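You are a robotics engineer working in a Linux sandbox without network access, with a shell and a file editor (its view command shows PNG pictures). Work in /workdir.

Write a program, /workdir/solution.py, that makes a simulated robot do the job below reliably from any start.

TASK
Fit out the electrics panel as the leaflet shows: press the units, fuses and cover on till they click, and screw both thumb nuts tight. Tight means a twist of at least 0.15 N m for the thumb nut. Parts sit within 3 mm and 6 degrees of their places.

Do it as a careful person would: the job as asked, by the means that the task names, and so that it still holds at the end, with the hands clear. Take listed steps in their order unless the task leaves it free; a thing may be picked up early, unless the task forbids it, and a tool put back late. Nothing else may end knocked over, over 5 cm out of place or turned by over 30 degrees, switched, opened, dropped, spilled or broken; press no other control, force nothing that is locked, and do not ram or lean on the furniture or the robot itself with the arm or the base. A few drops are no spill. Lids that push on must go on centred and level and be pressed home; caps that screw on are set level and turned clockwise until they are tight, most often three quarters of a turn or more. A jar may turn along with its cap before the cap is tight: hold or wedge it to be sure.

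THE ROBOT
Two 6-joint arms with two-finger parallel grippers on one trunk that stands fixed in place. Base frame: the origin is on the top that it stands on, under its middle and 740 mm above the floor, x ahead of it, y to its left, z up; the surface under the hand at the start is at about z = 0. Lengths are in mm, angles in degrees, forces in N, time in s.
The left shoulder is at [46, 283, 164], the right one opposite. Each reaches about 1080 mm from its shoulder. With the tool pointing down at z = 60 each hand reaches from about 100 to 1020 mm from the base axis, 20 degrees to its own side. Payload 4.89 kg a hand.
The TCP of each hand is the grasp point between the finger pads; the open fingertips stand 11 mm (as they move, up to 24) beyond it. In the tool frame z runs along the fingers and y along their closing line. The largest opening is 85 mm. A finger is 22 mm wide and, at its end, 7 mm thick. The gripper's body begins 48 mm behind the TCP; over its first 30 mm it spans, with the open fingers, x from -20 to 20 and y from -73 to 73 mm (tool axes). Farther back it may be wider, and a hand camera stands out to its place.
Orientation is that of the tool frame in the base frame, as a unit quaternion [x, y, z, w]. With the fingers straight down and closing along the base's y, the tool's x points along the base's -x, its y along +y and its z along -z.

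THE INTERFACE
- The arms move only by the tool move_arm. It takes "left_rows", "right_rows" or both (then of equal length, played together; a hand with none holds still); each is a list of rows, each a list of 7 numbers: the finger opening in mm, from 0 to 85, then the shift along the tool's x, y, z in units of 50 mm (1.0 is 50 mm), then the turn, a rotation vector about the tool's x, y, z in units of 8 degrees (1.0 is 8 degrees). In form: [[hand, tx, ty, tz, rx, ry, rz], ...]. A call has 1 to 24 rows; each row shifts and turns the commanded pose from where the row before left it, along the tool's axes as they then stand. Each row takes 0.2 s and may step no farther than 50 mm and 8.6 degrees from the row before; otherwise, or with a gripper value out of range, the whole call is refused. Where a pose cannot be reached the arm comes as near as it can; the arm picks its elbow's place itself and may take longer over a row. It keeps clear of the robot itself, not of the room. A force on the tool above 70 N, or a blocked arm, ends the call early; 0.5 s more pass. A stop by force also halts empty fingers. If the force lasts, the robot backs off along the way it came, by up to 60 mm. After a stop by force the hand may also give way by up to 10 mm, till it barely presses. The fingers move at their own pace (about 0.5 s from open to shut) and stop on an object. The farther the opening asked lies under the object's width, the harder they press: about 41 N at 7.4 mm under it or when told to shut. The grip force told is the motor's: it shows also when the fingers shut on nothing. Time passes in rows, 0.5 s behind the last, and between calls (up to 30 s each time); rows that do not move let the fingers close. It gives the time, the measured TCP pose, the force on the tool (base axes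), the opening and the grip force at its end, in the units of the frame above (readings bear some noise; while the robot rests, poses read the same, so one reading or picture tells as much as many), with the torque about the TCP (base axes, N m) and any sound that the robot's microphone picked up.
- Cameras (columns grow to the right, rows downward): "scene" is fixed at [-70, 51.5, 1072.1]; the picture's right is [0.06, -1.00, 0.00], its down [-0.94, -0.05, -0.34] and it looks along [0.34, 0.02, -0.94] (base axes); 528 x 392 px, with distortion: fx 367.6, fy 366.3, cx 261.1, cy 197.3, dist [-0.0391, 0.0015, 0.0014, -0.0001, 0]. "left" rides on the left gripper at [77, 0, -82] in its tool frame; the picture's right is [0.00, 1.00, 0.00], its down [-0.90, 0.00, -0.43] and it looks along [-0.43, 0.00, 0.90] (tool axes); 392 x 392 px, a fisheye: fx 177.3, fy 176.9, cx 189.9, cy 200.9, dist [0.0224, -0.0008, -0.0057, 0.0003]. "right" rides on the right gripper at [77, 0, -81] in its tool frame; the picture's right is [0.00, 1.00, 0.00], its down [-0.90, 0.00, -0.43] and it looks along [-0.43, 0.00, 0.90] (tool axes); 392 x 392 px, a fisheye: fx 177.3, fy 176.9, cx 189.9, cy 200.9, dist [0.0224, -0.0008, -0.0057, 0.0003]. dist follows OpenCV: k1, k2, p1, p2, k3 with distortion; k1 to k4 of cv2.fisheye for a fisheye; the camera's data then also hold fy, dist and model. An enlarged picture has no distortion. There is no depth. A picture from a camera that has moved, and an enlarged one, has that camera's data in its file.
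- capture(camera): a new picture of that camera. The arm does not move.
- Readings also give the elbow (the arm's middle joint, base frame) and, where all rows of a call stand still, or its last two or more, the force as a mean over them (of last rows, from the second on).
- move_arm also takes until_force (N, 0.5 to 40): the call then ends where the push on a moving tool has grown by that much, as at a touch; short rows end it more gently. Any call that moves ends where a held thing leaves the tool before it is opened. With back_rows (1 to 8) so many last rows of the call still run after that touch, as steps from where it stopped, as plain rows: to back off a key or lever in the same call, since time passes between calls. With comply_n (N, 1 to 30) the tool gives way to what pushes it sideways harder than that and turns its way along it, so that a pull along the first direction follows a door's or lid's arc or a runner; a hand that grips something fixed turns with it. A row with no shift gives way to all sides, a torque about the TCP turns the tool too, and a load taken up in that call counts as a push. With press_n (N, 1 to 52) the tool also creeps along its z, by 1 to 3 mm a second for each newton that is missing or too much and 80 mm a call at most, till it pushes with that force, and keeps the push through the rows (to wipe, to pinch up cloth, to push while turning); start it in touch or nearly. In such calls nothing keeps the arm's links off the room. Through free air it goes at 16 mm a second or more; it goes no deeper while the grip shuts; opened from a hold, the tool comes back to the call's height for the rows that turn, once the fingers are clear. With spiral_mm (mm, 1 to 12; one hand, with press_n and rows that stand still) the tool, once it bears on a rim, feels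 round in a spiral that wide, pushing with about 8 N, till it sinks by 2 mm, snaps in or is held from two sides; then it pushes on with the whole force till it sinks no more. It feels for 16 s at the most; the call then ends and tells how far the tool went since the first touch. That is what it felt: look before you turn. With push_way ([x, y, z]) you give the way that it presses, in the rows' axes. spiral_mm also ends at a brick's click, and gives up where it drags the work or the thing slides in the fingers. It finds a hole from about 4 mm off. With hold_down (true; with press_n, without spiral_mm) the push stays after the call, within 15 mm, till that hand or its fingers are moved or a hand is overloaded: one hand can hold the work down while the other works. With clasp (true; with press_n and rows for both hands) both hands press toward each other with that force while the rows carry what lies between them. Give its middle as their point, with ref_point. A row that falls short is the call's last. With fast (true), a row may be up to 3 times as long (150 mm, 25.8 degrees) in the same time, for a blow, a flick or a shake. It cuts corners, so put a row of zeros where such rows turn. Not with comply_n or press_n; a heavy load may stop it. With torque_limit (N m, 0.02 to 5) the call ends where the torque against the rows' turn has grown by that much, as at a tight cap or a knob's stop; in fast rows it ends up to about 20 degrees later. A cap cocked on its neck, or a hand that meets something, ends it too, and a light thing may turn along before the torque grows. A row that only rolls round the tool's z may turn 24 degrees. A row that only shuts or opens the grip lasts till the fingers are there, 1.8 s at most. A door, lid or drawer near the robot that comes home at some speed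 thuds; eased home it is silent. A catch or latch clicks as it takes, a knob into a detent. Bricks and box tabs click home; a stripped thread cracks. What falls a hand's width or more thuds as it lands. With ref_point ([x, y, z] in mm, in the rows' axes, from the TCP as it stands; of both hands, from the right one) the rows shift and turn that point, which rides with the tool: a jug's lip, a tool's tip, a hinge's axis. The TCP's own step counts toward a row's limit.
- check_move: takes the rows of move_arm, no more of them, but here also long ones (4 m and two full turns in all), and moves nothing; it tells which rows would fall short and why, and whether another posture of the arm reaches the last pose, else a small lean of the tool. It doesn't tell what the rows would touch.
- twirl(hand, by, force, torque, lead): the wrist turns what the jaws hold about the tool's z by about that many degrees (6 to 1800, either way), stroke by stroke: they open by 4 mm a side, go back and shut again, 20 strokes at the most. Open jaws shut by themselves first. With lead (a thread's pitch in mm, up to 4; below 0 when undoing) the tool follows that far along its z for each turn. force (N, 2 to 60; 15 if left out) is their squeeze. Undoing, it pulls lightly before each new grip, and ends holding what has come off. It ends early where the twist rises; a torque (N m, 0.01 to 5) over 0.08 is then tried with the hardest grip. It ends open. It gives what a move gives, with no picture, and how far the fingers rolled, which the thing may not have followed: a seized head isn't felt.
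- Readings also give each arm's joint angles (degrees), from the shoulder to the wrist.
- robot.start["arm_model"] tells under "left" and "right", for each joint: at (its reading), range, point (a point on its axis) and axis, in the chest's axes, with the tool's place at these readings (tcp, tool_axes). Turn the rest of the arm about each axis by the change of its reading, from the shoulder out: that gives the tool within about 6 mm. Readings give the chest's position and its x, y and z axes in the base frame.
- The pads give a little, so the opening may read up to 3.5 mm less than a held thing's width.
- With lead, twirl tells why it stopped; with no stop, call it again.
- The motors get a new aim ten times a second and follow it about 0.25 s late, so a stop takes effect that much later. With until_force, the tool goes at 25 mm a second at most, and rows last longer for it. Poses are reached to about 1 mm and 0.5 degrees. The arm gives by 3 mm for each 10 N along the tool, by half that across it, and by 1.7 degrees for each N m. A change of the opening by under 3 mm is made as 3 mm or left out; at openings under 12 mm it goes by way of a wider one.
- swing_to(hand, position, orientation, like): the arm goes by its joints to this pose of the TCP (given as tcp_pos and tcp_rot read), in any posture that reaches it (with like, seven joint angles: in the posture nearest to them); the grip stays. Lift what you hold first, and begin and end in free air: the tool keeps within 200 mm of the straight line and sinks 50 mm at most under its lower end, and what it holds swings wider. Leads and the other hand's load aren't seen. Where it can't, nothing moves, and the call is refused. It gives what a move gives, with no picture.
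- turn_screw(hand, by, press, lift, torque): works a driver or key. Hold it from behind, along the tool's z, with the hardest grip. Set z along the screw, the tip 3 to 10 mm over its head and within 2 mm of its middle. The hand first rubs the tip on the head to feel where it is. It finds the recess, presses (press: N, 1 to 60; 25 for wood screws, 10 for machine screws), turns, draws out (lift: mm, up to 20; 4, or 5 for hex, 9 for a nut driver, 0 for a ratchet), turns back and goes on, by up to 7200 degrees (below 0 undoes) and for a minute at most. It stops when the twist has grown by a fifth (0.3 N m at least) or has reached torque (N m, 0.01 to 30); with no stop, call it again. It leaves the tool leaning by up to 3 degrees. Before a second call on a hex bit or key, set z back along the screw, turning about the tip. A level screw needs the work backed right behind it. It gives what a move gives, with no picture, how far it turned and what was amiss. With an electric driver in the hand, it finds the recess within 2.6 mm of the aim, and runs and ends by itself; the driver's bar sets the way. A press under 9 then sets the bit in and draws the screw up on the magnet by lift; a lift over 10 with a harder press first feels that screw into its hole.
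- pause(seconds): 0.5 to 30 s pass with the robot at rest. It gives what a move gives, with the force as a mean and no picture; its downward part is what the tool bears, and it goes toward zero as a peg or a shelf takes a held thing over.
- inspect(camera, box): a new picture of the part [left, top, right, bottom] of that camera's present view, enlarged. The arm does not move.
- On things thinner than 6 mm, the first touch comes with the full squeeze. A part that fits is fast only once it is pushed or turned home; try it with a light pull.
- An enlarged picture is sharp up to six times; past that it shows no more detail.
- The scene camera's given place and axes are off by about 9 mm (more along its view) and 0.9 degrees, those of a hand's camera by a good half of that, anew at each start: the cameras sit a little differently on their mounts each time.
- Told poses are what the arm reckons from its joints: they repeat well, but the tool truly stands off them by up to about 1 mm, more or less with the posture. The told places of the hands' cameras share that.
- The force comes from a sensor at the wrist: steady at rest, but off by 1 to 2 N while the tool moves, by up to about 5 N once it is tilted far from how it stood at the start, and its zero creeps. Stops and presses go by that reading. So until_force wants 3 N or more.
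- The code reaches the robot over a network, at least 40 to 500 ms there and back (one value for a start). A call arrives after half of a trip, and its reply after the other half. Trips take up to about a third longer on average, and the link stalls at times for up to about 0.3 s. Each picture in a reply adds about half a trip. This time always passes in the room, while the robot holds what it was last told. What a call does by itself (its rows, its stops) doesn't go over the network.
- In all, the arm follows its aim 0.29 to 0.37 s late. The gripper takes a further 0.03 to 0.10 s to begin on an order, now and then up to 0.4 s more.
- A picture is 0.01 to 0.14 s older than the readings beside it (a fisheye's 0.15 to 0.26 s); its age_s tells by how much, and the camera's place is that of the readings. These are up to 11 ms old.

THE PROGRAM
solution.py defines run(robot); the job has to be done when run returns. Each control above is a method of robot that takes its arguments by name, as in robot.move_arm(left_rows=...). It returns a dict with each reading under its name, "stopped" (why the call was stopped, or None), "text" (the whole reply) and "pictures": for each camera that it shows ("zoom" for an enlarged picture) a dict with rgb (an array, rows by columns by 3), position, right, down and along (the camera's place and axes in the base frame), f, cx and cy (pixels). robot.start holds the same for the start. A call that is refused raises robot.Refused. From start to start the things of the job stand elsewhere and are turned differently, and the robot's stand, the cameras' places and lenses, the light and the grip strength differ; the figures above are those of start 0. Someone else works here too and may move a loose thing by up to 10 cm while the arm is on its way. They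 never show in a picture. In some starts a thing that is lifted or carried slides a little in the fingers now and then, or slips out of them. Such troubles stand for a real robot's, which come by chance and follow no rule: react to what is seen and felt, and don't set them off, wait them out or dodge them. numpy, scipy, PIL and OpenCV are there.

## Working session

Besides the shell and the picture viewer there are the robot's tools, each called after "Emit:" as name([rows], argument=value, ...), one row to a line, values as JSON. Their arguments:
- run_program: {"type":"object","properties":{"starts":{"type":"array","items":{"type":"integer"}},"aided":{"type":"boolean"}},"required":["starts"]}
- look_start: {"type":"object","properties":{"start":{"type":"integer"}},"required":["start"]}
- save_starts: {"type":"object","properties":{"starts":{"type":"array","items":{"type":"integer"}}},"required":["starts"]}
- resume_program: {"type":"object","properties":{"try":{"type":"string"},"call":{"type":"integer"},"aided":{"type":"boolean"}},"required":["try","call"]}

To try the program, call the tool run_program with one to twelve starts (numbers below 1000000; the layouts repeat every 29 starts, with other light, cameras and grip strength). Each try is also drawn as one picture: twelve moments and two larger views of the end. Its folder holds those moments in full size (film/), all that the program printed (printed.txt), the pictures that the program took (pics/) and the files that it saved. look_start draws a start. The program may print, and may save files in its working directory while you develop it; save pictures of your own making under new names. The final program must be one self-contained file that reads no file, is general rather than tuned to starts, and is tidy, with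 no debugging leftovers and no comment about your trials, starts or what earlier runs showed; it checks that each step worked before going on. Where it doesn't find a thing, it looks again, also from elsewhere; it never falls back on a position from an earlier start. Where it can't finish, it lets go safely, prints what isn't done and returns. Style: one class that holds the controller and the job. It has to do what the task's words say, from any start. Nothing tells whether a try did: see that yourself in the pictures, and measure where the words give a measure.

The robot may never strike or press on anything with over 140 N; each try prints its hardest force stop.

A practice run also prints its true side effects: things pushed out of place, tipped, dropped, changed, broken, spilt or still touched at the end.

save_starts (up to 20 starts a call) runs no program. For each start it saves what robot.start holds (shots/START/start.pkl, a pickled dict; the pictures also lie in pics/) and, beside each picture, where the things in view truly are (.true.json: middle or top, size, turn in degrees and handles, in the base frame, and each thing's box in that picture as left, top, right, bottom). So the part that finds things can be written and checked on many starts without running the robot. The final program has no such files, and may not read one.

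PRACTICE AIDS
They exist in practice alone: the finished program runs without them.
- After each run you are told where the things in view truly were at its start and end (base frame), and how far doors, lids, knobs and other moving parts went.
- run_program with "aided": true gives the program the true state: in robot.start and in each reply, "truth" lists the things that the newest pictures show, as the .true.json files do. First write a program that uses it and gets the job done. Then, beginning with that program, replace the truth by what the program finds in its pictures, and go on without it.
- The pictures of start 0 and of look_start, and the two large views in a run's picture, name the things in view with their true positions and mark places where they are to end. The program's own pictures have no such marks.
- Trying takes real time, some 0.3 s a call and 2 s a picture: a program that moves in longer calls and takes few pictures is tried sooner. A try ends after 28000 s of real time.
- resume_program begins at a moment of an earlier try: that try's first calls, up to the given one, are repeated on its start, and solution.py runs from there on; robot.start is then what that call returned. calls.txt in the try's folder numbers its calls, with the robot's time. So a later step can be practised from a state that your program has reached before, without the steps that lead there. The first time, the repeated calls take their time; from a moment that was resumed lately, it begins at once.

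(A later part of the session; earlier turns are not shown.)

```bash
cd /workdir; cat dev/src/o_hold.py
```

```text
    # ------------------------------------------------------------------------
    # Taking parts
    # ------------------------------------------------------------------------

    def examine(self, part):
        """Looks at a part and its neighbours from close by and from several sides, to find just how they lie."""
        point = part.pose[:3, 3]
        doubts = misses_at(part, point)
        group = [other for other in self.neighbours(part, 25) if not other.examined] + [part]
        for hand in self.hands_for(point)[::-1 if doubts == 2 else 1]:
            rounds = [[self.look(hand, one.pose[:3, 3], 1.15 * one.radius + 16) for one in group]
                      for _ in self.tour(hand, point, part.radius, part)]
            if len(rounds) > 1:
                break
        part.examined = False
        for one, views in zip(group, zip(*rounds)):
            for spread in (6, 12):
                T, quality = self.search(one, views, one.pose[:3, 3], spread, fine=True)
                self.note_exam(one, views, T, quality)
                if quality > (0.45 if doubts and one is part else 0.6):
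                    one.pose, one.examined = self.tidied(one, T), True
                    break
        if not part.examined:
            part.misses.append(point)
            self.lose(part, point)
            raise RuntimeError("it was not made out from close by")
        return hand

    def tidied(self, part, T):
        """Settles what pictures do not tell: the bar is alike on both sides, and an upright flasher hides its plug."""
        if part.name == "clamp bar" and T[2, 2] < 0:
            return T @ pose(rotation=turn(Y * 180))
        if part.name == "flasher" and T[2, 2] > 0.9:
            return frame(T[:3, 3], T[:3, 2], part.pose[:3, 0])
        return T

    def neighbours(self, part, gap):
        """The other loose parts that may lie within the gap of this one, the nearest first."""
        def apart(other):
            return separation(part.shape.solids, part.pose[None], placed(other.shape.solids, other.pose))[0]

        loose = [other for other in self.parts if other is not part and other.pose is not None and not other.fitted]
        return sorted([other for other in loose if apart(other) < gap], key=apart)

    def lose(self, part, point):
        """Forgets where the part is, but for the point that it was last at."""
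        if part.hand:
            self.held[part.hand] = None
        part.pose, part.hand, part.last_at = None, None, np.array([*point[:2], 15.0])

    def hands_for(self, point):
        """Both hands, first the one that is better placed to work at the point."""
        reaches = {hand: np.linalg.norm(point[:2] - ARM_BASE[:2] * [1, SIDE[hand]]) for hand in HANDS}
        return sorted(HANDS, key=lambda hand: reaches[hand] + 1000 * (reaches[hand] < 270))

    def arm_worth(self, hand, poses, solids, other=None):
        """How well the arm takes the tool to all these poses: less near joint ends and near things."""
        joints = [solve_arm(hand, T) for T in poses]
        if any(q is None for q in joints) or np.ptp(joints, axis=0).max() > 70:
            return -np.inf
        room = self.room(hand, joints, NO_BALLS, solids, other).min()
        spare = np.minimum(joints - JOINT_RANGE[:, 0], JOINT_RANGE[:, 1] - joints).min()
        return -np.inf if room < 8 or spare < 3 else min(room, 30) / 30 + min(spare, 25) / 50 - 1.5

    def finger_room(self, part, hold, tools):
        """The gaps between the fingers, as they let go at these poses on the panel, and all that is fitted before the part."""
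        earlier = itertools.takewhile(lambda other: other is not part, self.parts)
        solids = PANEL.solids + BOARD[:2] + [s for other in earlier for s in placed(other.shape.solids, other.seat)]
        return separation(fingers(hold.width + RELEASE, hold.width), tools, solids)

    def limit_bites(self, part):
        """Works out how deep the fingers may take the part from above and still have room at its place."""
        bites = np.arange(2, 34, 0.5)
        for hold in part.holds:
            grasps = np.array([frame(Z * (part.shape.size[2] / 2 - bite + tip_reach(hold.width)), -Z, np.cross(hold.axis, -Z))
                               for bite in bites])
            free = np.array([self.finger_room(part, hold, part.seat @ turned @ grasps) for turned in part.turns[:4]]) > 0.3
            free = free.all(0) if part.name == "thumb nut" else free.any(0)
            hold.deepest = bites[np.argmin(np.r_[free, False]) - 1] - 1.5 if free[0] else 0

    def seatings(self, part, hand, hold, grasp, slack=0.0):
        """Yields the part's poses on the panel at which the hand can seat it when held like this, with their worths."""
        if can_fit_by(part, hold, grasp[None], slack)[0]:
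            seats = part.seat @ np.array(part.turns)
            solids = self.obstacles(but=part, near=(apply(self.panel[hand], part.seat[:3, 3]), 400))
            for seat, gap in zip(seats, self.finger_room(part, hold, seats @ grasp)):
                T = self.panel[hand] @ seat @ grasp
                worth = self.arm_worth(hand, [T, moved(T, 60 * Z)], solids) if gap > 0.2 - slack / 2 else -np.inf
                if worth > -np.inf:
                    yield worth + min(gap, 3) / 4, seat

    def best_seating(self, part):
        """How the held part is best set on the panel; None if it cannot be."""
        options = self.seatings(part, part.hand, part.hold, inverse(part.in_hand), slack=3.0)
        return max(options, key=lambda option: option[0], default=(0, None))[1]

    def floors(self, solids, below=np.inf):
        """The mat and the board as far as their tops are below a height, and the other solids."""
        flat = [s.colour in ("mat", "wood") and np.ptp(s.corners[..., 0]) > 200 and s.corners[..., 2].max() < below for s in solids]
        return list(itertools.compress(solids, flat)), list(itertools.compress(solids, np.logical_not(flat)))

    def open_for(self, part, hold, grasps, floors, others):
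        """For each grasp: the best opening to come with, what the room for it is worth, and the gap to the floor."""
        tools, openings = part.pose @ grasps, [w for w in hold.width + np.array([14, 9, 6]) if w <= 85]
        above = np.array([separation(fingers(w, hold.least), tools, floors) for w in openings])
        beside = np.array([np.minimum(separation(fingers(w, hold.least), tools, others) + 0.5,
                                      separation(gripper(w), grasps, part.shape.solids)) for w in openings]) * (above > 0.4)
        best = beside.max(0)
        return np.array(openings)[beside.argmax(0)], np.where(best > 1.5, 0.6 * np.log(best.clip(1, 6) / 6), -np.inf), above[-1]

    def square_grasps(self, part, floors, others):
        """Yields grasps by the part's faces: those that it can be fitted by at once, and those to pass it on from."""
        down = -part.pose[2, :3]
        for hold in holds_of(part, unit(np.cross(Z, down) + 1e-6 * X), 6):
            if abs(hold.axis @ down) > (0.7 if hold.breadth else 0.45):
                continue
            steepest = unit(down - hold.axis * (hold.axis @ down))
            square = max([Z, -Z, np.cross(Z, hold.axis), np.cross(hold.axis, Z)], key=lambda way: way @ down)
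            leans = [turn(hold.axis * angle) @ steepest for angle in (0, 12, -12, 25, -25)]
            for way in [square] + [way for way in leans if angle_between(way, square) > 7]:
                if angle_between(way, down) > 50:
                    continue
                g = grasps_of(part, hold, way, centred=angle_between(way, -Z) < 1 and not hold.breadth)
                worth = g.worth - angle_between(way, down) / 60 - min(angle_between(way, square), 30) / 40
                keep = np.flatnonzero(separation(gripper(hold.width), part.pose @ g.tools, floors) > 0.4)
                keep = keep[np.argsort(-worth[keep] - can_fit_by(part, hold, g.tools[keep]))[:70]]
                if not len(keep):
                    continue
                openings, room, above = self.open_for(part, hold, g.tools[keep], floors, others)
                worth = worth[keep] + room - self.random.uniform(0, 0.4 * part.snags)
                onward = np.maximum(onward_worth(part, hold, g.tools[keep]), -3) - 1
                at_once = np.where(can_fit_by(part, hold, g.tools[keep]), worth, -np.inf)
                for direct, total in ((True, at_once), (False, worth + onward)):
                    for i in np.argsort(-total)[:4]:
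                        yield Record(worth=total[i], hold=hold, grasp=g.tools[keep[i]], opening=openings[i], above=above[i], direct=direct)

    def rough_grasps(self, part, floors, others):
        """Yields grasps that shut on the part whichever way it lies. They do for taking it to a better spot."""
        hull, body = apply(part.pose, part.shape.hull), placed(part.shape.solids[:1], part.pose)
        bulk = self.random.uniform(hull.min(0), hull.max(0), (1500, 3))
        bulk = bulk[gaps(bulk, body) < 0]
        ground = heights(bulk.mean(0), floors)
        levels = np.unique(np.maximum(hull[:, 2].max() - np.array([22, 14, 9, 6]), ground + 0.8))
        for bearing in np.arange(self.random.uniform(0, 9), 180, 9):
            axis = turn(Z * bearing) @ X
            width = np.ceil(np.ptp(hull @ axis))
            middle = bulk.mean(0) + axis * ((hull @ axis).min() + width / 2 - bulk.mean(0) @ axis)
            if width > 79:
                continue
            hold = Record(axis=axis @ part.pose[:3, :3], width=width, least=np.ceil(0.55 * width), breadth=1, down=-part.pose[2, :3])
            for lean in range(-48, 49, 12):
                R = frame((0, 0, 0), turn(axis * lean) @ -Z, np.cross(axis, -Z))[:3, :3]
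                tips = [np.r_[middle[:2], level + 11 * abs(R[2, 0])] + aside * np.cross(axis, Z)
                        for level in levels for aside in np.arange(-18, 19, 2)]
                tools = np.array([backed(pose(tip, R), tip_reach(hold.least)) for tip in tips])
                inside = (bulk - tools[:, None, :3, 3]) @ R
                under = (np.abs(inside[..., 0]) < 11) & (inside[..., 2] < tip_reach(width))
                lever = np.linalg.norm((under @ bulk) / (under.sum(1)[:, None] + 1e-9) - bulk.mean(0), axis=1)
                keep = np.flatnonzero(under.mean(1) > 0.15)
                if len(keep):
                    grasps = inverse(part.pose) @ tools[keep]
                    openings, room, above = self.open_for(part, hold, grasps, floors, others)
                    worth = room + np.log(under[keep].mean(1)) - lever[keep] / 12 - abs(lean) / 60 - (width - part.holds[0].width) / 40
                    for i in np.argsort(-worth)[:4]:
                        yield Record(worth=worth[i], hold=hold, grasp=grasps[i], opening=openings[i], above=above[i], direct=False)

    def plan_pick(self, part, hands, grasps):
        """Yields those of the grasps that a hand can come to, the best first."""
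        solids, around = self.obstacles(but=part), self.obstacles(but=part, near=(part.pose[:3, 3], 220))
        floors, others = self.floors(around, apply(part.pose, part.shape.hull)[:, 2].min() + 5)
        close = [s for s in others if gaps(part.pose[:3, 3], [s]) < part.radius + 90]
        options = [Record(**{**vars(g), "worth": g.worth - 0.3 * rank, "hand": hand, "grasp": g.grasp @ flip})
                   for g in grasps(part, floors, close) if g.worth > -np.inf
                   for rank, hand in enumerate(hands) for flip in (np.eye(4), HALF_TURN)]
        checked = []
        for option in sorted(options, key=lambda option: -option.worth):
            while checked and max(c.worth for c in checked) > option.worth:
                checked.sort(key=lambda c: c.worth)
                yield checked.pop()
            T = part.pose @ option.grasp
            line = np.array([backed(T, distance) for distance in (0, 25, 50, 90, 130)])
            option.worth += self.arm_worth(option.hand, [*line[::2], moved(T, 20 * Z)], solids)
            if option.worth > -np.inf:
                whole = gripper(option.opening)
                option.guard = separation(whole, line, GUARDED).min()
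                spare = min(separation(whole[-3:], line, around).min() - 6, option.guard, separation(whole, line[1:], others).min() - 2)
                if spare > 0 and (not option.direct or any(self.seatings(part, option.hand, option.hold, option.grasp))):
                    option.worth -= max(8 - spare, 0) / 12
                    checked.append(option)
        yield from sorted(checked, key=lambda c: -c.worth)

    def ways_to_pick(self, part, hands):
        """Yields good grasps by the part's faces, then rough ones, then the poorer ones by its faces."""
        square, spare = itertools.tee(self.plan_pick(part, hands, self.square_grasps))
        yield from itertools.islice(itertools.takewhile(lambda plan: plan.worth > -7 + part.snags, square), 8)
        yield from itertools.islice(self.plan_pick(part, hands, self.rough_grasps), 30)
        yield from itertools.islice(spare, 12)

    def would_free(self, part, other, T):
        """Whether the part could be picked up if the other one, or it itself, lay at T or (for None) were gone."""
        place, other.pose = other.pose, T
        freed = any(self.ways_to_pick(part, HANDS))
        other.pose = place
        return freed

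    def in_reach(self, hand, T):
        """Asks the robot whether its own guard lets the tool go straight on to T."""
        step = inverse(self.aim[hand]) @ T
        row = np.r_[self.jaws[hand], step[:3, 3] / 50, turn_of(step) / 8].tolist()
        return "fall short" not in self.robot.check_move(**{hand + "_rows": [row]})["text"]

    def pick(self, part, seen_by, may_clear=True):
        """Picks the part up. If there is no way to, it picks up a neighbour that is in the way or pushes the part."""
        barred, tries = -np.inf, 0
        for plan in self.ways_to_pick(part, [seen_by, OTHER[seen_by]]):
            if plan.guard < barred + 1.5 or tries > 7:
                continue
            hand, T, tries = plan.hand, part.pose @ plan.grasp, tries + 1
            rise = 22 + tip_reach(plan.hold.width) - apply(inverse(plan.grasp), part.shape.hull)[:, 2].min()
            self.make_room(hand, T[:3, 3])
            line = [backed(T, distance) for distance in np.linspace(rise, max(rise, 130), 4)]
            joints = [solve_arm(hand, T) for T in line]
            if any(q is None for q in joints):
                continue
            outside = line[np.argmax(self.room(hand, joints, hand_balls(plan.opening), self.obstacles(but=part)).clip(None, 12))]
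            try:
                self.go(hand, outside, plan.opening)
            except RuntimeError:
                self.trouble()
                continue
            if self.in_reach(hand, T):
                return self.take(part, plan, line[0], outside)
            barred = min(plan.guard, 12)
        part.snags += 1
        for other in self.neighbours(part, 60) if may_clear and part.snags % 3 else ():
            if self.would_free(part, other, None):
                return self.pick(other, self.examine(other), may_clear=False)
        return self.push(part, self.plan_push(part))

    def take(self, part, plan, over, outside):
        """Goes from outside to just over the part, corrects the aim by a picture, grasps the part and lifts it out."""
        hand = plan.hand
        self.say("plan", hand, plan.direct, round(plan.worth, 2), plan.hold.width, plan.hold.least, plan.grasp[:3, 3], over[:3, 2] * 10, round(plan.guard))
        self.slide(hand, over, step=25, exact=1.9)
        view = self.look(hand, part.pose[:3, 3], 1.1 * part.radius + 10)
        view.screens += [s for s in self.obstacles(but=part, near=(part.pose[:3, 3], 150)) if COLOURS.index(s.colour) not in GROUND]
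        found, borne = self.refit(part.shape, part.pose, view, 1.4, (2, 2, 0.1, 0.2, 0.2, 1))
        self.note('pre', part, view, found, borne)
        if borne < 0.35 or np.linalg.norm(difference(found, part.pose)[:3]) > 4:
            self.slide(hand, outside, step=25)
            raise RuntimeError("it is no longer where it was")
        T = found @ plan.grasp
        self.slide(hand, backed(T, np.linalg.norm((over - part.pose @ plan.grasp)[:3, 3]) - 18), exact=1.9)
        part.pose = found
        try:
            self.close_on(hand, part, plan.hold, T, plan.opening, 3.0 if plan.above < 2.5 else 0.0)
            part.picks, part.passes, part.snags = part.picks + 1, 0, 0
            self.slide(hand, moved(self.aim[hand], 12 * Z), step=6)
        finally:
            self.slide(hand, moved(outside, 12 * Z), step=20)
        self.measure_held(part)

    def spot_worth(self, part, point, solids):
        """How well a part could be picked up from the spot: more for room round it, and away from the arms' bases."""
        walls = [s for s in solids if s.corners[..., 2].max() > point[2] + 1]
        bases = np.linalg.norm(point[:2] - ARM_BASE[:2] * [[1, 1], [1, -1]], axis=1).min()
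        return 1.5 * np.log(np.clip(gaps(point + 3 * Z, walls) - part.radius + 10, 1, 80)) + min(bases, 330) / 100 + min(bases, 210) / 15

    def stances(self, point, way, solids):
        """Ways to stand the shut fingertips by the point, to push along the way. The roomy and upright ones come first."""
        leans, yaws = self.random.normal(0, 24, (900, 3)) * [1, 1, 0], self.random.uniform(0, 360, 900)
        asides = self.random.uniform(-8, 8, 900)
        tools = np.array([nudged(pointing_down(point, yaw), np.r_[aside * np.cross(Z, way), lean])
                          for lean, yaw, aside in zip(leans, yaws, asides)])
        tools[:, 2, 3] += 1.6 + np.maximum(np.abs(tools[:, 2, :2]) @ (11, 7.4), np.abs(tools[:, 2, :2]) @ (8, 14.5) + 7 * tools[:, 2, 2])
        tools[:, :3, 3] -= tip_reach(0) * tools[:, :3, 2]
        room = np.minimum(separation(gripper(0), tools, GUARDED) - 2, separation(gripper(0)[4:], tools, solids))
        worth = room.clip(None, 12) / 8 - np.linalg.norm(leans, axis=1) / 30 - np.abs(asides) / 8 - np.abs(tools[:, :3, 0] @ way) / 2
        return [tools[i] for i in np.argsort(-worth) if room[i] > 0][:25]

    def pushes(self, part):
        """Yields a hand, its pose with the shut fingers beside the part, and a shift that pushes the part toward more room."""
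        centre, solids = part.pose[:3, 3], self.obstacles(but=part)
        around, hull = self.obstacles(but=part, near=(centre, 280)), apply(part.pose, part.shape.hull)
        floors, body, shut = self.floors(around)[0], placed(part.shape.solids, part.pose), gripper(0)
        options = []
        for bearing, length in itertools.product(np.arange(self.random.uniform(0, 20), 360, 20), (22, 42)):
            way = turn(Z * bearing) @ X
            end = np.r_[(centre + length * way)[:2], heights(centre + length * way, floors)]
            slid = np.array([moved(part.pose, step * way + Z) for step in np.linspace(4, length, 4)])
            start = centre + way * (((hull - centre) @ way).min() - 13)
            start[2] = heights(np.linspace(start - 8 * way, end, 8), floors).max()
            if separation(part.shape.solids, slid, around).min() > -1 and start[2] < hull[:, 2].max() - 4:
                options.append((self.spot_worth(part, end, around) - length / 80, start, way, length))
        for _, start, way, length in sorted(options, key=lambda option: -option[0]):
            for T in self.stances(start, way, around):
                tools = np.array([moved(T, step * way) for step in np.arange(-30, 90, 1.5)])
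                apart = separation(shut[:4], tools, body)
                if apart[0] < 3 or apart.min() > -2.5:
                    continue
                tools = tools[np.argmax(apart < 3) - 1:np.argmax(apart < -1) + int(length / 1.5) + 1]
                coming = np.array([backed(moved(tools[0], 12 * Z), distance) for distance in (0, 10, 25, 50, 100)])
                swept = np.array([*tools[::4], tools[-1], *coming])
                if (separation(shut, swept, GUARDED).min() > 2 and separation(shut, coming, body).min() > 2
                        and separation(shut, swept, around).min() > 1.2):
                    hands = [hand for hand in self.hands_for(centre) if self.arm_worth(hand, swept[[0, -6, -1]], solids) > -np.inf]
                    if hands:
                        yield Record(hand=hands[0], tool=tools[0], shift=(tools[-1] - tools[0])[:3, 3], way=way * length)
                        break

    def plan_push(self, part):
        """A push after which the part can be picked up; failing that, the one that gains the most room."""
        pushes, spare = itertools.tee(self.pushes(part))
        for push in itertools.islice(pushes, 14):
            if self.would_free(part, part, moved(part.pose, push.way)):
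                return push
        for push in spare:
            return push
        raise RuntimeError("no way was found to grasp it")

    def push(self, part, plan):
        hand, T, shift = plan.hand, plan.tool, plan.shift
        self.say("push", hand, T[:3, 3], T[:3, 2] * 10, shift)
        self.make_room(hand, T[:3, 3])
        self.go(hand, backed(moved(T, 12 * Z), 100), 0)
        self.slide(hand, backed(moved(T, 12 * Z), 20), step=25, exact=1.9)
        self.lose(part, part.pose[:3, 3] + shift / 2)
        if not (self.feel(hand, moved(T, 12 * Z), 4, 3) or self.feel(hand, moved(T, 3 * Z), 4, 2)):
            touched = self.feel(hand, moved(T, -5 * Z), 4, 1)
            self.slide(hand, moved(self.tool(hand), 1.2 * Z) if touched else T)
            self.feel(hand, moved(self.aim[hand], shift), 10, 3)
            self.slide(hand, moved(self.tool(hand), -4 * unit(shift)))
        self.tell(hand, moved(T, shift), "pushed")
        self.slide(hand, moved(self.aim[hand], 12 * Z))
        self.slide(hand, backed(self.aim[hand], 100), step=20)

    def close_on(self, hand, part, hold, T, opening, beyond):
        """Feels its way on to T, or a little beyond till it touches, and shuts the fingers on the part."""
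        start, advance = self.aim[hand], tip_reach(hold.least) - tip_reach(opening)
        touched = self.feel(hand, backed(T, 3), step=5)
        if not touched:
            touched = self.feel(hand, backed(T, -beyond - (beyond > 0) * advance), step=1)
        self.tell(hand, T, "close_on")
        if touched:
            self.slide(hand, backed(self.tool(hand), advance + 0.5))
        if (T[:3, 3] - self.tool(hand)[:3, 3]) @ T[:3, 2] > 3.5:
            self.slide(hand, start)
            raise RuntimeError("the fingers met something on the way")
        if not hold.least - 4 < self.grip(hand, hold.least - 12) < hold.width + 1.5:
            self.grip(hand, opening)
            self.slide(hand, start)
            raise RuntimeError("the fingers did not shut on it")
        in_hand = inverse(self.tool(hand)) @ part.pose
        if part.hand:
            self.held[part.hand] = None
        part.hand, part.hold, part.in_hand, self.held[hand] = hand, hold, self.between_pads(hold, in_hand), part

    def between_pads(self, hold, in_hand):
        """A part's pose in the tool frame once the pads have centred it and turned its faces to them."""
        R = in_hand[:3, :3]
        axis = R @ hold.axis if hold.breadth else unit(Y - R[:, 2] * R[1, 2])
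        swing = unit(np.cross(axis, Y * np.sign(axis[1]))) * angle_between(axis, Y * np.sign(axis[1]))
        return pose(in_hand[:3, 3] * [1, 0, 1], turn(swing) @ R)

    def is_held(self, part):
        return self.opening(part.hand) > max(self.jaws[part.hand] + 1.5, part.hold.least - 10)

    def measure_held(self, part):
        """Finds from the hand's own camera how the part sits between the pads."""
        hand = part.hand
        if not self.is_held(part):
            raise RuntimeError("it has slipped out of the fingers")
        if is_rough(part.hold):
            return
        self.rest(hand)
        view = self.look(hand, (self.tool(hand) @ part.in_hand)[:3, 3], min(1.1 * part.radius + 8, 75))
        T, borne = self.refit(part.shape, view.tool @ part.in_hand, view, 1.2, (1, 0.5, 1, 0.5, 2, 0.5))
        self.note("held", part, view, T, borne)
        if borne > 0.35:
            part.in_hand = inverse(view.tool) @ T

    def plan_handover(self, part, least):
        """The other hand's grasp, and the part's pose at which both arms reach it well."""
        giver, taker, held_by = part.hand, OTHER[part.hand], inverse(part.in_hand)
        options = []
        for g in top_grasps(part, part.hold.axis):
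            worth = g.worth + handover_worth(room_beside(part.hold, held_by[None], g)[0])
            for i in np.argsort(-worth)[:3]:
                for grasp in (g.tools[i], g.tools[i] @ HALF_TURN):
                    if worth[i] > least and any(self.seatings(part, taker, g.hold, grasp)):
                        options.append((worth[i], g.hold, grasp))
        for hold in holds_of(part, part.hold.axis, 2) if not options else ():
            for way in (Z, np.cross(Z, hold.axis), np.cross(hold.axis, Z)):
                g = grasps_of(part, hold, way)
                worth = g.worth + handover_worth(room_beside(part.hold, held_by[None], g)[0]) + onward_worth(part, hold, g.tools)
                options += [(worth.max(), hold, g.tools[worth.argmax()] @ flip) for flip in (np.eye(4), HALF_TURN)]
        solids, best = self.obstacles(), (-np.inf,)
        for worth, hold, grasp in sorted(options, key=lambda option: -option[0])[:6]:
            if worth <= max(best[0], least - 1.5) or separation(gripper(hold.width + 12), (part.in_hand @ grasp)[None], gripper(part.hold.width)[-4:])[0] < 10:
                continue
            ways = {giver: held_by[:3, 2], taker: grasp[:3, 2]}
            across = unit(ways["right"] - ways["left"])
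            for _ in range(120):
                down = ways["right"] + ways["left"] + self.random.normal(0, 0.35, 3)
                R = turn(self.random.normal(0, 14, 3)) @ frame((0, 0, 0), Y, -Z)[:3, :3] @ frame((0, 0, 0), across, down)[:3, :3].T
                P = pose(self.random.uniform((190, -130, 130), (380, 130, 290)), R)
                A, B = P @ held_by, P @ grasp
                total = worth + self.arm_worth(giver, [A, backed(A, 50)], solids) - P[2, 3] / 400
                if total > best[0]:
                    total += self.arm_worth(taker, [B, backed(B, 60)], solids, solve_arm(giver, A))
                    if total > best[0] and min(separation(gripper(60), np.array([A, B]), solids)) > 25:
                        best = (total, hold, grasp, P)
        return best[1:]

    def hand_over(self, part, hold, grasp, P):
        giver, taker = part.hand, OTHER[part.hand]
        part.passes += 1
        if self.joints(taker)[0] < 100:
            self.park(taker)
        self.go(giver, P @ inverse(part.in_hand), exact=1.9)
        self.measure_held(part)
        part.pose, width = self.tool(giver) @ part.in_hand, part.hold.width
        opening, T = min(hold.width + 12, 85), part.pose @ grasp
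        rise = 22 + tip_reach(hold.width) - apply(inverse(grasp), part.shape.hull)[:, 2].min()
        self.go(taker, backed(T, rise), opening, exact=1.9)
        view = self.look(taker, part.pose[:3, 3], 1.1 * part.radius + 14)
        view.screens += placed(gripper(self.opening(giver)), self.tool(giver))
        found, borne = self.refit(part.shape, part.pose, view, 1.5, (1, 1, 1, 0.3, 0.3, 0.3))
        self.note("taker", part, view, found, borne)
        if borne > 0.35:
            part.pose = found
        T = part.pose @ grasp
        self.slide(taker, backed(T, rise - 16), exact=1.9)
        self.close_on(taker, part, hold, T, opening, 2.5 if part.name.endswith("fuse") else 0.0)
        self.grip(giver, width + 14)
        self.slide(giver, backed(self.aim[giver], 50), step=20)
        self.measure_held(part)
```

```bash
cd /workdir; cat dev/src/p_fit.py dev/src/q_job.py; cat dev/dev0.py; cat dev/build.py; cat res.sh dev/lg.sh dev/tr.sh
```

```text
    # ------------------------------------------------------------------------
    # Fitting parts
    # ------------------------------------------------------------------------

    def bring(self, part, seat):
        """Brings the held part just over its place. Returns the pose at which it will sit."""
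        hand, panel = part.hand, self.panel[part.hand]
        self.make_room(hand, (panel @ seat)[:3, 3])
        T = panel @ seat @ inverse(part.in_hand)
        over = part.depth + 6
        self.go(hand, moved(T, Z * (over + (110 if part.name == "battery" else 30))))
        self.slide(hand, moved(T, Z * over), step=15, exact=1.9)
        self.measure_held(part)
        return self.measure_panel(part, seat) @ seat

    def measure_panel(self, part, seat):
        """Finds the panel afresh from the picture of the place under the held part."""
        hand, panel = part.hand, self.panel[part.hand]
        view = self.look(hand, apply(panel, seat[:3, 3] + Z * (part.depth - part.shape.size[2] / 2)), 60)
        view.screens += placed(part.shape.solids, view.tool @ part.in_hand)
        view.screens += [s for other in self.parts if other.fitted for s in placed(other.shape.solids, other.pose)]
        T, borne = fit_edges(PANEL, panel, [view], (2.5, 2, 1.5, 1, 0.8, 0.6), 0.05, (1, 1, 0.7, 0.2, 0.2, 0.3))
        self.note_panel(view, seat, T, borne)
        return T if borne > 0.35 else panel

    def align(self, part, goal):
        """Shifts the hand till the underside of the held part is just where it is at the goal."""
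        hand, foot = part.hand, -Z * part.shape.size[2] / 2
        for attempt in range(6):
            miss = apply(goal, foot) - apply(self.tool(hand) @ part.in_hand, foot)
            self.say("miss", miss)
            if np.linalg.norm(miss * [1, 1, 0.3]) < 0.3 + 0.07 * attempt:
                return
            self.follow(hand, [moved(self.aim[hand], miss * (0.8 if attempt else 1))])

    def press(self, hand, force, spiral=None):
        """Presses straight down, feeling round for a hole if a spiral is given."""
        options = {"spiral_mm": spiral} if spiral else {}
        self.follow(hand, [self.aim[hand]] * (2 if spiral else 12), press_n=force, push_way=(-self.aim[hand][2, :3]).tolist(), **options)

    def insert(self, part, seat):
        """Puts the held part in its place and makes it fast."""
        hand = part.hand
        seat = self.bring(part, seat)
        T, over = seat @ inverse(part.in_hand), Z * (part.depth + 2.5)
        self.slide(hand, moved(T, over))
        self.align(part, moved(seat, over))
        start, self.clicked = self.aim[hand], False

        def sunk():
            return part.depth - (self.tool(hand)[2, 3] - T[2, 3])

        self.feel(hand, moved(start, -over - 2 * Z), 4, 1)
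        self.tell(hand, T, "felt")
        if part.clicks or sunk() < part.depth - 2:
            self.press(hand, 30 if part.clicks else 10, spiral=3 + 2 * (part.snags > 0))
            self.tell(hand, T, "pressed")
        if part.clicks and not self.clicked and sunk() > 3:
            self.press(hand, 45)
            self.tell(hand, T, "pressed hard")
        entered = self.clicked if part.clicks else sunk() > (6 if part.name == "thumb nut" else part.depth - 6)
        if not entered:
            self.slide(hand, self.tool(hand))
            stuck = self.feel(hand, moved(self.aim[hand], 5 * Z), 8, 1)
            self.tell(hand, T, "pulled")
            if not stuck or not part.clicks:
                self.slide(hand, moved(self.aim[hand], over + 10 * Z), step=5)
                raise RuntimeError("it did not go in")
        part.entered = True
        if part.name == "thumb nut":
            part.worked_from, seat = (hand, pose(self.tool(hand)[:3, 3] * [1, 1, 0] + T[2, 3] * Z, T[:3, :3])), moved(seat, Z)
            self.screw(hand, RUN_DOWN)
        self.let_go(part)
        if part.clicks and not self.clicked:
            self.press_home(hand, part, seat)
        if not (self.clicked and part.clicks or self.sits(hand, part, seat)):
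            raise RuntimeError("it does not sit right")
        part.pose, part.fitted = seat, True

    def screw(self, hand, angle):
        """Turns the nut between the fingers clockwise by the angle, or till it is tight. Tells whether it is."""
        for _ in range(5):
            reading = self.call("twirl", hand=hand, by=min(angle, 1800), torque=TIGHT, lead=1.0)
            self.tell(hand, self.aim[hand], "twirl")
            self.take_aim(hand)
            angle -= abs(reading["fingers rolled"])
            if reading["stopped"] or angle < 60:
                break
        return "twist" in str(reading["stopped"])

    def tighten(self, nut):
        """Goes back to a nut that was run down its stud, and screws it tight."""
        hand, T = nut.worked_from
        nut.tight = False
        self.make_room(hand, T[:3, 3])
        self.go(hand, moved(T, 45 * Z), nut.holds[0].width + 14)
        self.slide(hand, moved(T, 16 * Z), step=15, exact=1.9)
        self.feel(hand, moved(T, 0.5 * Z), 6, 3)
        self.tell(hand, T, "at nut")
        nut.tight = self.screw(hand, 3000)
        self.tell(hand, T, "tightened")
        self.grip(hand, nut.holds[0].width + 14)
        self.slide(hand, moved(self.aim[hand], 40 * Z), step=15)
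        if not (nut.tight and self.sits(hand, nut, nut.pose)):
            nut.tight = False
            raise RuntimeError("the nut did not get tight")

    def press_home(self, hand, part, seat):
        """Presses with the shut fingertips on a part that stands in its place."""
        self.grip(hand, 0)
        T = pose(seat[:3, 3] + Z * (part.shape.size[2] / 2 + tip_reach(0)), self.aim[hand][:3, :3])
        self.slide(hand, moved(T, Z * (part.depth + 4)), exact=1.9)
        self.feel(hand, moved(T, -2 * Z), 4, 1)
        self.press(hand, 45)
        self.tell(hand, T, "pressed home")
        self.slide(hand, moved(self.aim[hand], 45 * Z), step=15)
        self.grip(hand, 60)

    def sits(self, hand, part, seat):
        """Whether the picture from the hand above it shows the part at its seat."""
        self.rest(hand)
        view = self.look(hand, seat[:3, 3], min(1.1 * part.radius + 10, 90))
        view.screens += [s for other in self.parts if other.fitted for s in placed(other.shape.solids, other.pose)]
        T, borne = self.refit(part.shape, seat, view, 1.4, (1, 1, 2, 0.5, 0.5, 1))
        part.pose = seat
        self.note("sits", part, view, T, borne)
        return borne > 0.3 and np.linalg.norm(difference(T, seat)[:3]) < 2.6

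    def is_home(self, part, hand):
        """Whether the part, as the hand has just examined it, sits in its place; a nut may be higher on its stud."""
        misses = np.array([difference(part.pose, self.panel[hand] @ part.seat @ turned) for turned in part.turns])
        if part.name == "thumb nut":
            return np.linalg.norm(misses[0, :2]) < 2.5 and abs(misses[0, 2]) < 9
        return np.linalg.norm(misses[0, :3]) < 2.6 and (part.name == "flasher" or np.linalg.norm(misses[:, 3:], axis=1).min() < 5)

    def let_go(self, part):
        hand = part.hand
        part.pose, part.examined = self.tool(hand) @ part.in_hand, False
        rise = 14 + tip_reach(0) - apply(part.in_hand, part.shape.hull)[:, 2].min()
        self.grip(hand, part.hold.width + RELEASE + 0.5)
        part.hand = self.held[hand] = None
        self.slide(hand, backed(self.tool(hand), rise), step=15)

    def put_down(self, part):
        """Lays the held part on a free spot, where it can be taken afresh."""
        hand, grasp, solids = part.hand, inverse(part.in_hand), self.obstacles()
        faces = [Z, -Z, *(way for hold in holds_of(part, part.hold.axis, 2) for way in (hold.axis, -hold.axis))]
        under = max(faces, key=lambda way: way @ grasp[:3, 2])
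        under = part.hold.down if is_rough(part.hold) else under if angle_between(under, grasp[:3, 2]) < 45 else grasp[:3, 2]
        level = frame((0, 0, 0), under, np.roll(under, 1) + 0.1)
        floors, others = self.floors(solids)
        best = (-np.inf, None)
        for _ in range(400):
            place = apply(self.panel[hand], self.random.uniform((-230, -330, 0), (130, 330, 0)))
            ring = heights(place + np.c_[outline(8) * (part.radius + 22), np.zeros(8)], floors)
            worth = self.spot_worth(part, place + Z * ring[0], solids) - np.ptp(ring)
            if worth > best[0]:
                P = pointing_down(place, self.random.uniform(0, 360)) @ inverse(level)
                P = moved(P, Z * (ring[0] - apply(P, part.shape.hull)[:, 2].min()))
                worth += self.arm_worth(hand, [P @ grasp, moved(P @ grasp, 60 * Z)], solids)
                if worth > best[0] and separation(gripper(part.hold.width + 10), (P @ grasp)[None], others)[0] > 8:
                    best = (worth, P @ grasp)
        if best[1] is None:
            raise RuntimeError("there is no room to put it down")
        T = best[1]
        self.make_room(hand, T[:3, 3])
        self.go(hand, moved(T, 45 * Z))
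        self.slide(hand, moved(T, 18 * Z), step=15)
        self.feel(hand, moved(T, -4 * Z), 4, 1.5)
        self.let_go(part)

    # ------------------------------------------------------------------------
    # The job
    # ------------------------------------------------------------------------

    def advance(self, part):
        """Takes the part one step on from wherever it is."""
        held = self.held["left"] or self.held["right"]
        if held and (held is not part or part.snags > 1 or is_rough(part.hold)):
            self.put_down(held)
        elif part.pose is None:
            self.find_again(part)
        elif not held:
            seen_by = self.examine(part)
            part.fitted = part.entered and self.is_home(part, seen_by)
            if not part.fitted:
                self.pick(part, seen_by)
        elif (seat := self.best_seating(part)) is not None:
            self.insert(part, seat)
        elif part.passes < 3 and (plan := self.plan_handover(part, -1.3 - 0.4 * part.picks)):
            self.hand_over(part, *plan)
        else:
            self.put_down(part)

    def fit(self, part):
        """Goes on with a part till it is fitted or the tries are used up."""
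        self.say("-----", part.name)
        for _ in range(30):
            try:
                self.advance(part)
            except (RuntimeError, ValueError, np.linalg.LinAlgError) as trouble:
                print(f"{part.name}: {trouble}")
                self.trouble()
                part.snags += 1
                for held in filter(None, list(self.held.values())):
                    if not self.is_held(held):
                        self.lose(held, self.tool(held.hand)[:3, 3])
            self.save()
            if part.fitted:
                break
        return part.fitted

    def attempt(self, step, *arguments):
        """Tries a step up to three times. Tells whether it worked."""
        for _ in range(3):
            try:
                step(*arguments)
                return True
            except (RuntimeError, ValueError, np.linalg.LinAlgError) as trouble:
                print(f"{step.__name__}: {trouble}")
                self.trouble()
        return False

    def finish(self):
        """Fits all parts in their order, then tightens the nuts by turns."""
        if all(part.fitted or self.fit(part) for part in self.parts):
            first, second = self.parts[-2:]
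            for nut in (first, second, first):
                self.attempt(self.tighten, nut)

    def do_job(self):
        for part in self.parts:
            self.limit_bites(part)
        if self.attempt(self.explore):
            self.save()
            self.finish()
        for held in filter(None, list(self.held.values())):
            self.attempt(self.put_down, held)
        for hand in sorted(HANDS, key=lambda hand: self.joints(hand)[0]):
            self.attempt(self.park, hand)
        left = [part.name for part in self.parts if not part.fitted or part.name == "thumb nut" and not part.tight]
        print("Not done: " + ", ".join(left) if left else "The panel is fitted out.")


def run(robot):
    PanelFitter(robot).do_job()
import sys,re,traceback
sys.path.insert(0,'/workdir/dev')
from devutil import *
G=load(); G.pop("run"); globals().update(G)
np.set_printoptions(suppress=True,precision=1,linewidth=200)
class Dev(PanelFitter):
    quiet=False; shots=0
    def say(s,*a): print(f"[{s.robot.calls} {s.reading['clock']:.0f}s]",*a,flush=True,file=open('log.txt','a'))
    def true(s,part,T):
        L=s.robot.truth; L=L['things'] if isinstance(L,dict) else L or []
        L=[t for t in L if kind(t)==part.name]
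        if not L: return ''
        t=min(L,key=lambda t:np.linalg.norm(T[:3,3]-t['centre']))
        return f"err {T[:3,3]-t['centre']} tilt {angle_between(T[:3,2],Z):.1f}/{t['tilt']}"
    def snap(s,tag,items,view):
        s.shots+=1; cv2.imwrite(f'v{s.shots:03d}_{tag}.jpg',draw(G,items,view)[:,:,::-1])
    def note(s,tag,part,view,T,borne):
        was=view.tool@part.in_hand if part.hand==view.hand else part.pose; d=difference(T,was); R=view.tool[:3,:3]
        s.say(tag,part.name,view.hand,f'b{borne:.2f}',d[:3]@R,d[3:]@R,s.true(part,T),f'v{s.shots+1}'); s.snap(tag,[(part.shape,T)],view)
    def note_panel(s,view,seat,T,borne):
        d=difference(T@seat,s.panel[view.hand]@seat); s.say('panel',f'b{borne:.2f}',d[:3],d[3:],f'v{s.shots+1}'); s.snap('panel',[(PANEL,T)],view)
    def tell(s,hand,T,tag=''):
        r=s.reading; s.say(tag,'off',difference(s.tool(hand),T),'F',s.force(hand),'M',r[hand+'_ft_torque'],'op',s.opening(hand),[l.split('; the commanded')[0].split('hand): ')[-1] for l in r['text'].split('\n') if not re.match(r'(left|right|chest)[_ ]|clock|.*stops so far',l)])
    def state(s):
        return dict(mount=s.mount,told_mount=s.told_mount,lens=s.lens,cast=s.cast,panel=s.panel,fixtures=s.fixtures,aim=s.aim,jaws=s.jaws,reading={k:v for k,v in s.reading.items() if k not in('pictures','truth')},
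            parts=[{k:v for k,v in vars(p).items() if k not in('shape','holds')} for p in s.parts])
    def save(s,tag=''):
        pickle.dump(s.state(),open(f'state{s.robot.calls}.pk','wb')); s.say('saved',tag)
    def trouble(s):
        e=sys.exc_info()[1]; s.say('TROUBLE',repr(e)[:200],'|',' '.join(f.name for f in traceback.extract_tb(e.__traceback__)[1:]),s.reading.get('heard') or '')
        if not isinstance(e,RuntimeError): s.say(traceback.format_exc()[-600:])
        s.troubles=getattr(s,'troubles',0)+1
        if s.troubles>s.patience: raise SystemExit('too many troubles')
    patience=10
    def call(s,control,**a):
        r=PanelFitter.call(s,control,**a)
        if r['stopped'] and 'as was asked' not in r['stopped'] and control!='twirl' or r.get('heard') and 'snap' not in r['heard']: s.say('STOP',r['stopped'],r.get('heard'),[f.name for f in traceback.extract_stack()[-6:-2]])
        return r
    def in_reach(s,hand,T):
        step = inverse(s.aim[hand]) @ T
        t=s.robot.check_move(**{hand + "_rows": [np.r_[s.jaws[hand], step[:3, 3] / 50, turn_of(step) / 8].tolist()]})["text"]
        if "fall short" in t: s.say('GUARD',t[:260].replace('\n',' '),T[:3,3],T[:3,2],T[:3,0])
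        return "fall short" not in t
    def note_spot(s,part,q):
        if part.pose is None: s.say('spot',part.name,'NONE'); return
        L=[t for t in s.robot.ever.values() if kind(t)==part.name]; e=min([np.linalg.norm(part.pose[:3,3]-t['centre']) for t in L],default=-1)
        if e>8 or q<0.45 or part.misses or part.picks: s.say('spot',part.name,round(q,2),part.pose[:3,3],f'err {e:.0f}')
    def note_exam(s,part,views,T,q):
        if T is None: s.say('exam',part.name,'NONE'); return
        s.say('exam',part.name,views[0].hand,f'q{q:.2f}',T[:3,3].round(),s.true(part,T),f'v{s.shots+1}'); s.shots+=1
        cv2.imwrite(f'v{s.shots:03d}_exam.jpg',np.hstack([draw(G,[(part.shape,T)],v) for v in views])[:,:,::-1])
    def keep(s,views):
        if s.robot.ever and start_number()<58:
            pickle.dump(dict(survey=[Record(**{**vars(v),'tones':{}}) for v in views],truth=list(s.robot.ever.values()),told=s.told_mount,mount=s.mount,panel=s.panel),open(f'/workdir/data2/{start_number()}.pkl','wb'))
def make(robot,state=None,calls=0):
    r=Spy(robot); r.calls=calls
    if state is None: return Dev(r)
    S=pickle.load(open(state,'rb')); j=Dev.__new__(Dev); j.robot=r; j.reading=robot.start; j.random=np.random.default_rng(0); j.parts=new_parts(); j.held={h:None for h in HANDS}; j.surveyed=True; j.clicked=False
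    for p,d in zip(j.parts,S.pop('parts')):
        vars(p).update({k:v for k,v in d.items() if k in('pose','hand','in_hand','fitted','hold','examined','last_at','misses','picks','passes','snags','worked_from','tight','entered')})
        if p.hand: j.held[p.hand]=p; p.hold.least=getattr(p.hold,'least',p.hold.width)
    vars(j).update(S)
    for p in j.parts: j.limit_bites(p)
    if robot.start: j.reading=robot.start
    return j
def off(run,call):
    return make(Record(start=None,Refused=Exception),glob.glob(f'/workdir/runs/{run}*/state{call}.pk')[0],call)

def go_on(j,which=range(13)):
    all(j.fit(j.parts[i]) for i in which if not j.parts[i].fitted)
class Replay:
    """serves the recorded pictures of a run, by call number"""
    Refused=Exception
    def __init__(s,run):
        s.dir=glob.glob(f'/workdir/runs/{run}')[0]; s.n=int(s.dir.split('start')[-1]); s.start=pickle.load(open(f'/workdir/shots/{s.n}/start.pkl','rb'))
    def view(s,j,k,hand,opening=85):
        p=json.load(open(f'{s.dir}/pics/{k:03d}_zoom.json')); p=p.get('camera',p) if 'f' not in p else p
        tool=camera_pose(p)@inverse(j.told_mount[hand])
        return Record(rgb=cv2.imread(f'{s.dir}/pics/{k:03d}_zoom.png')[:,:,::-1].copy(),f=p['f'],centre=np.array([p['cx'],p['cy']]),hand=hand,tool=tool,camera=tool@j.mount[hand],tones={},screens=placed(gripper(opening)[:-1],tool),arms=(np.zeros((1,3)),np.zeros(1)))
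    def calls(s): return sorted(int(f[-12:-9]) for f in glob.glob(s.dir+'/pics/*_zoom.png'))
import glob,re,sys,ast
src=''.join(open(f).read() for f in sorted(glob.glob('/workdir/dev/src/*.py')))
out=''.join(l for l in src.splitlines(True) if not re.match(r'\s*self\.(say|note|note_panel|note_spot|note_exam|tell|save|keep|trouble)\(',l))
ast.parse(out)
open(sys.argv[1] if len(sys.argv)>1 else '/workdir/solution.py','w').write(out)
print(len(out.splitlines()),'lines; longest',max(map(len,out.splitlines())))
# usage: sh res.sh RUN CALL [code]
cat > /workdir/solution.py <<EOT
import sys; sys.path.insert(0,'/workdir/dev')
from dev0 import *
def run(robot):
    j=make(robot,'/workdir/runs/$1/state$2.pk',$2)
    try: ${3:-j.finish()}
    except SystemExit as e: print(e)
EOT
cat /workdir/runs/$1*/log.txt | grep -v "${2:-miss\|saved}" | grep -v '^ *[~^]*$\|^  File\|^    \|Traceback' | sed 's/the force on the tool changed by as much as was asked/TOUCH/; s/the \(left\|right\) tool went since the first touch/went/; s/it sank and bears again, or is held from two sides/SANK/; s/  */ /g; s/\[ /[/g' | cut -c1-${3:-190}
# usage: sh tr.sh RUN [from-pattern] [lines before]
sh /workdir/dev/lg.sh $1 "miss\|saved\|pulled\|panel\|STOP.*sank" 400 | sed -n "/${2:-.}/,\$p" | grep -B${3:-2} "TROUBLE\|STOP\|GUARD" | sed "s/; the commanded pose is now the measured one//; s/RuntimeError//; s/ M \[[^]]*\]//; s/stopped in row . //" | grep -v '^--' | cut -c1-170
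```

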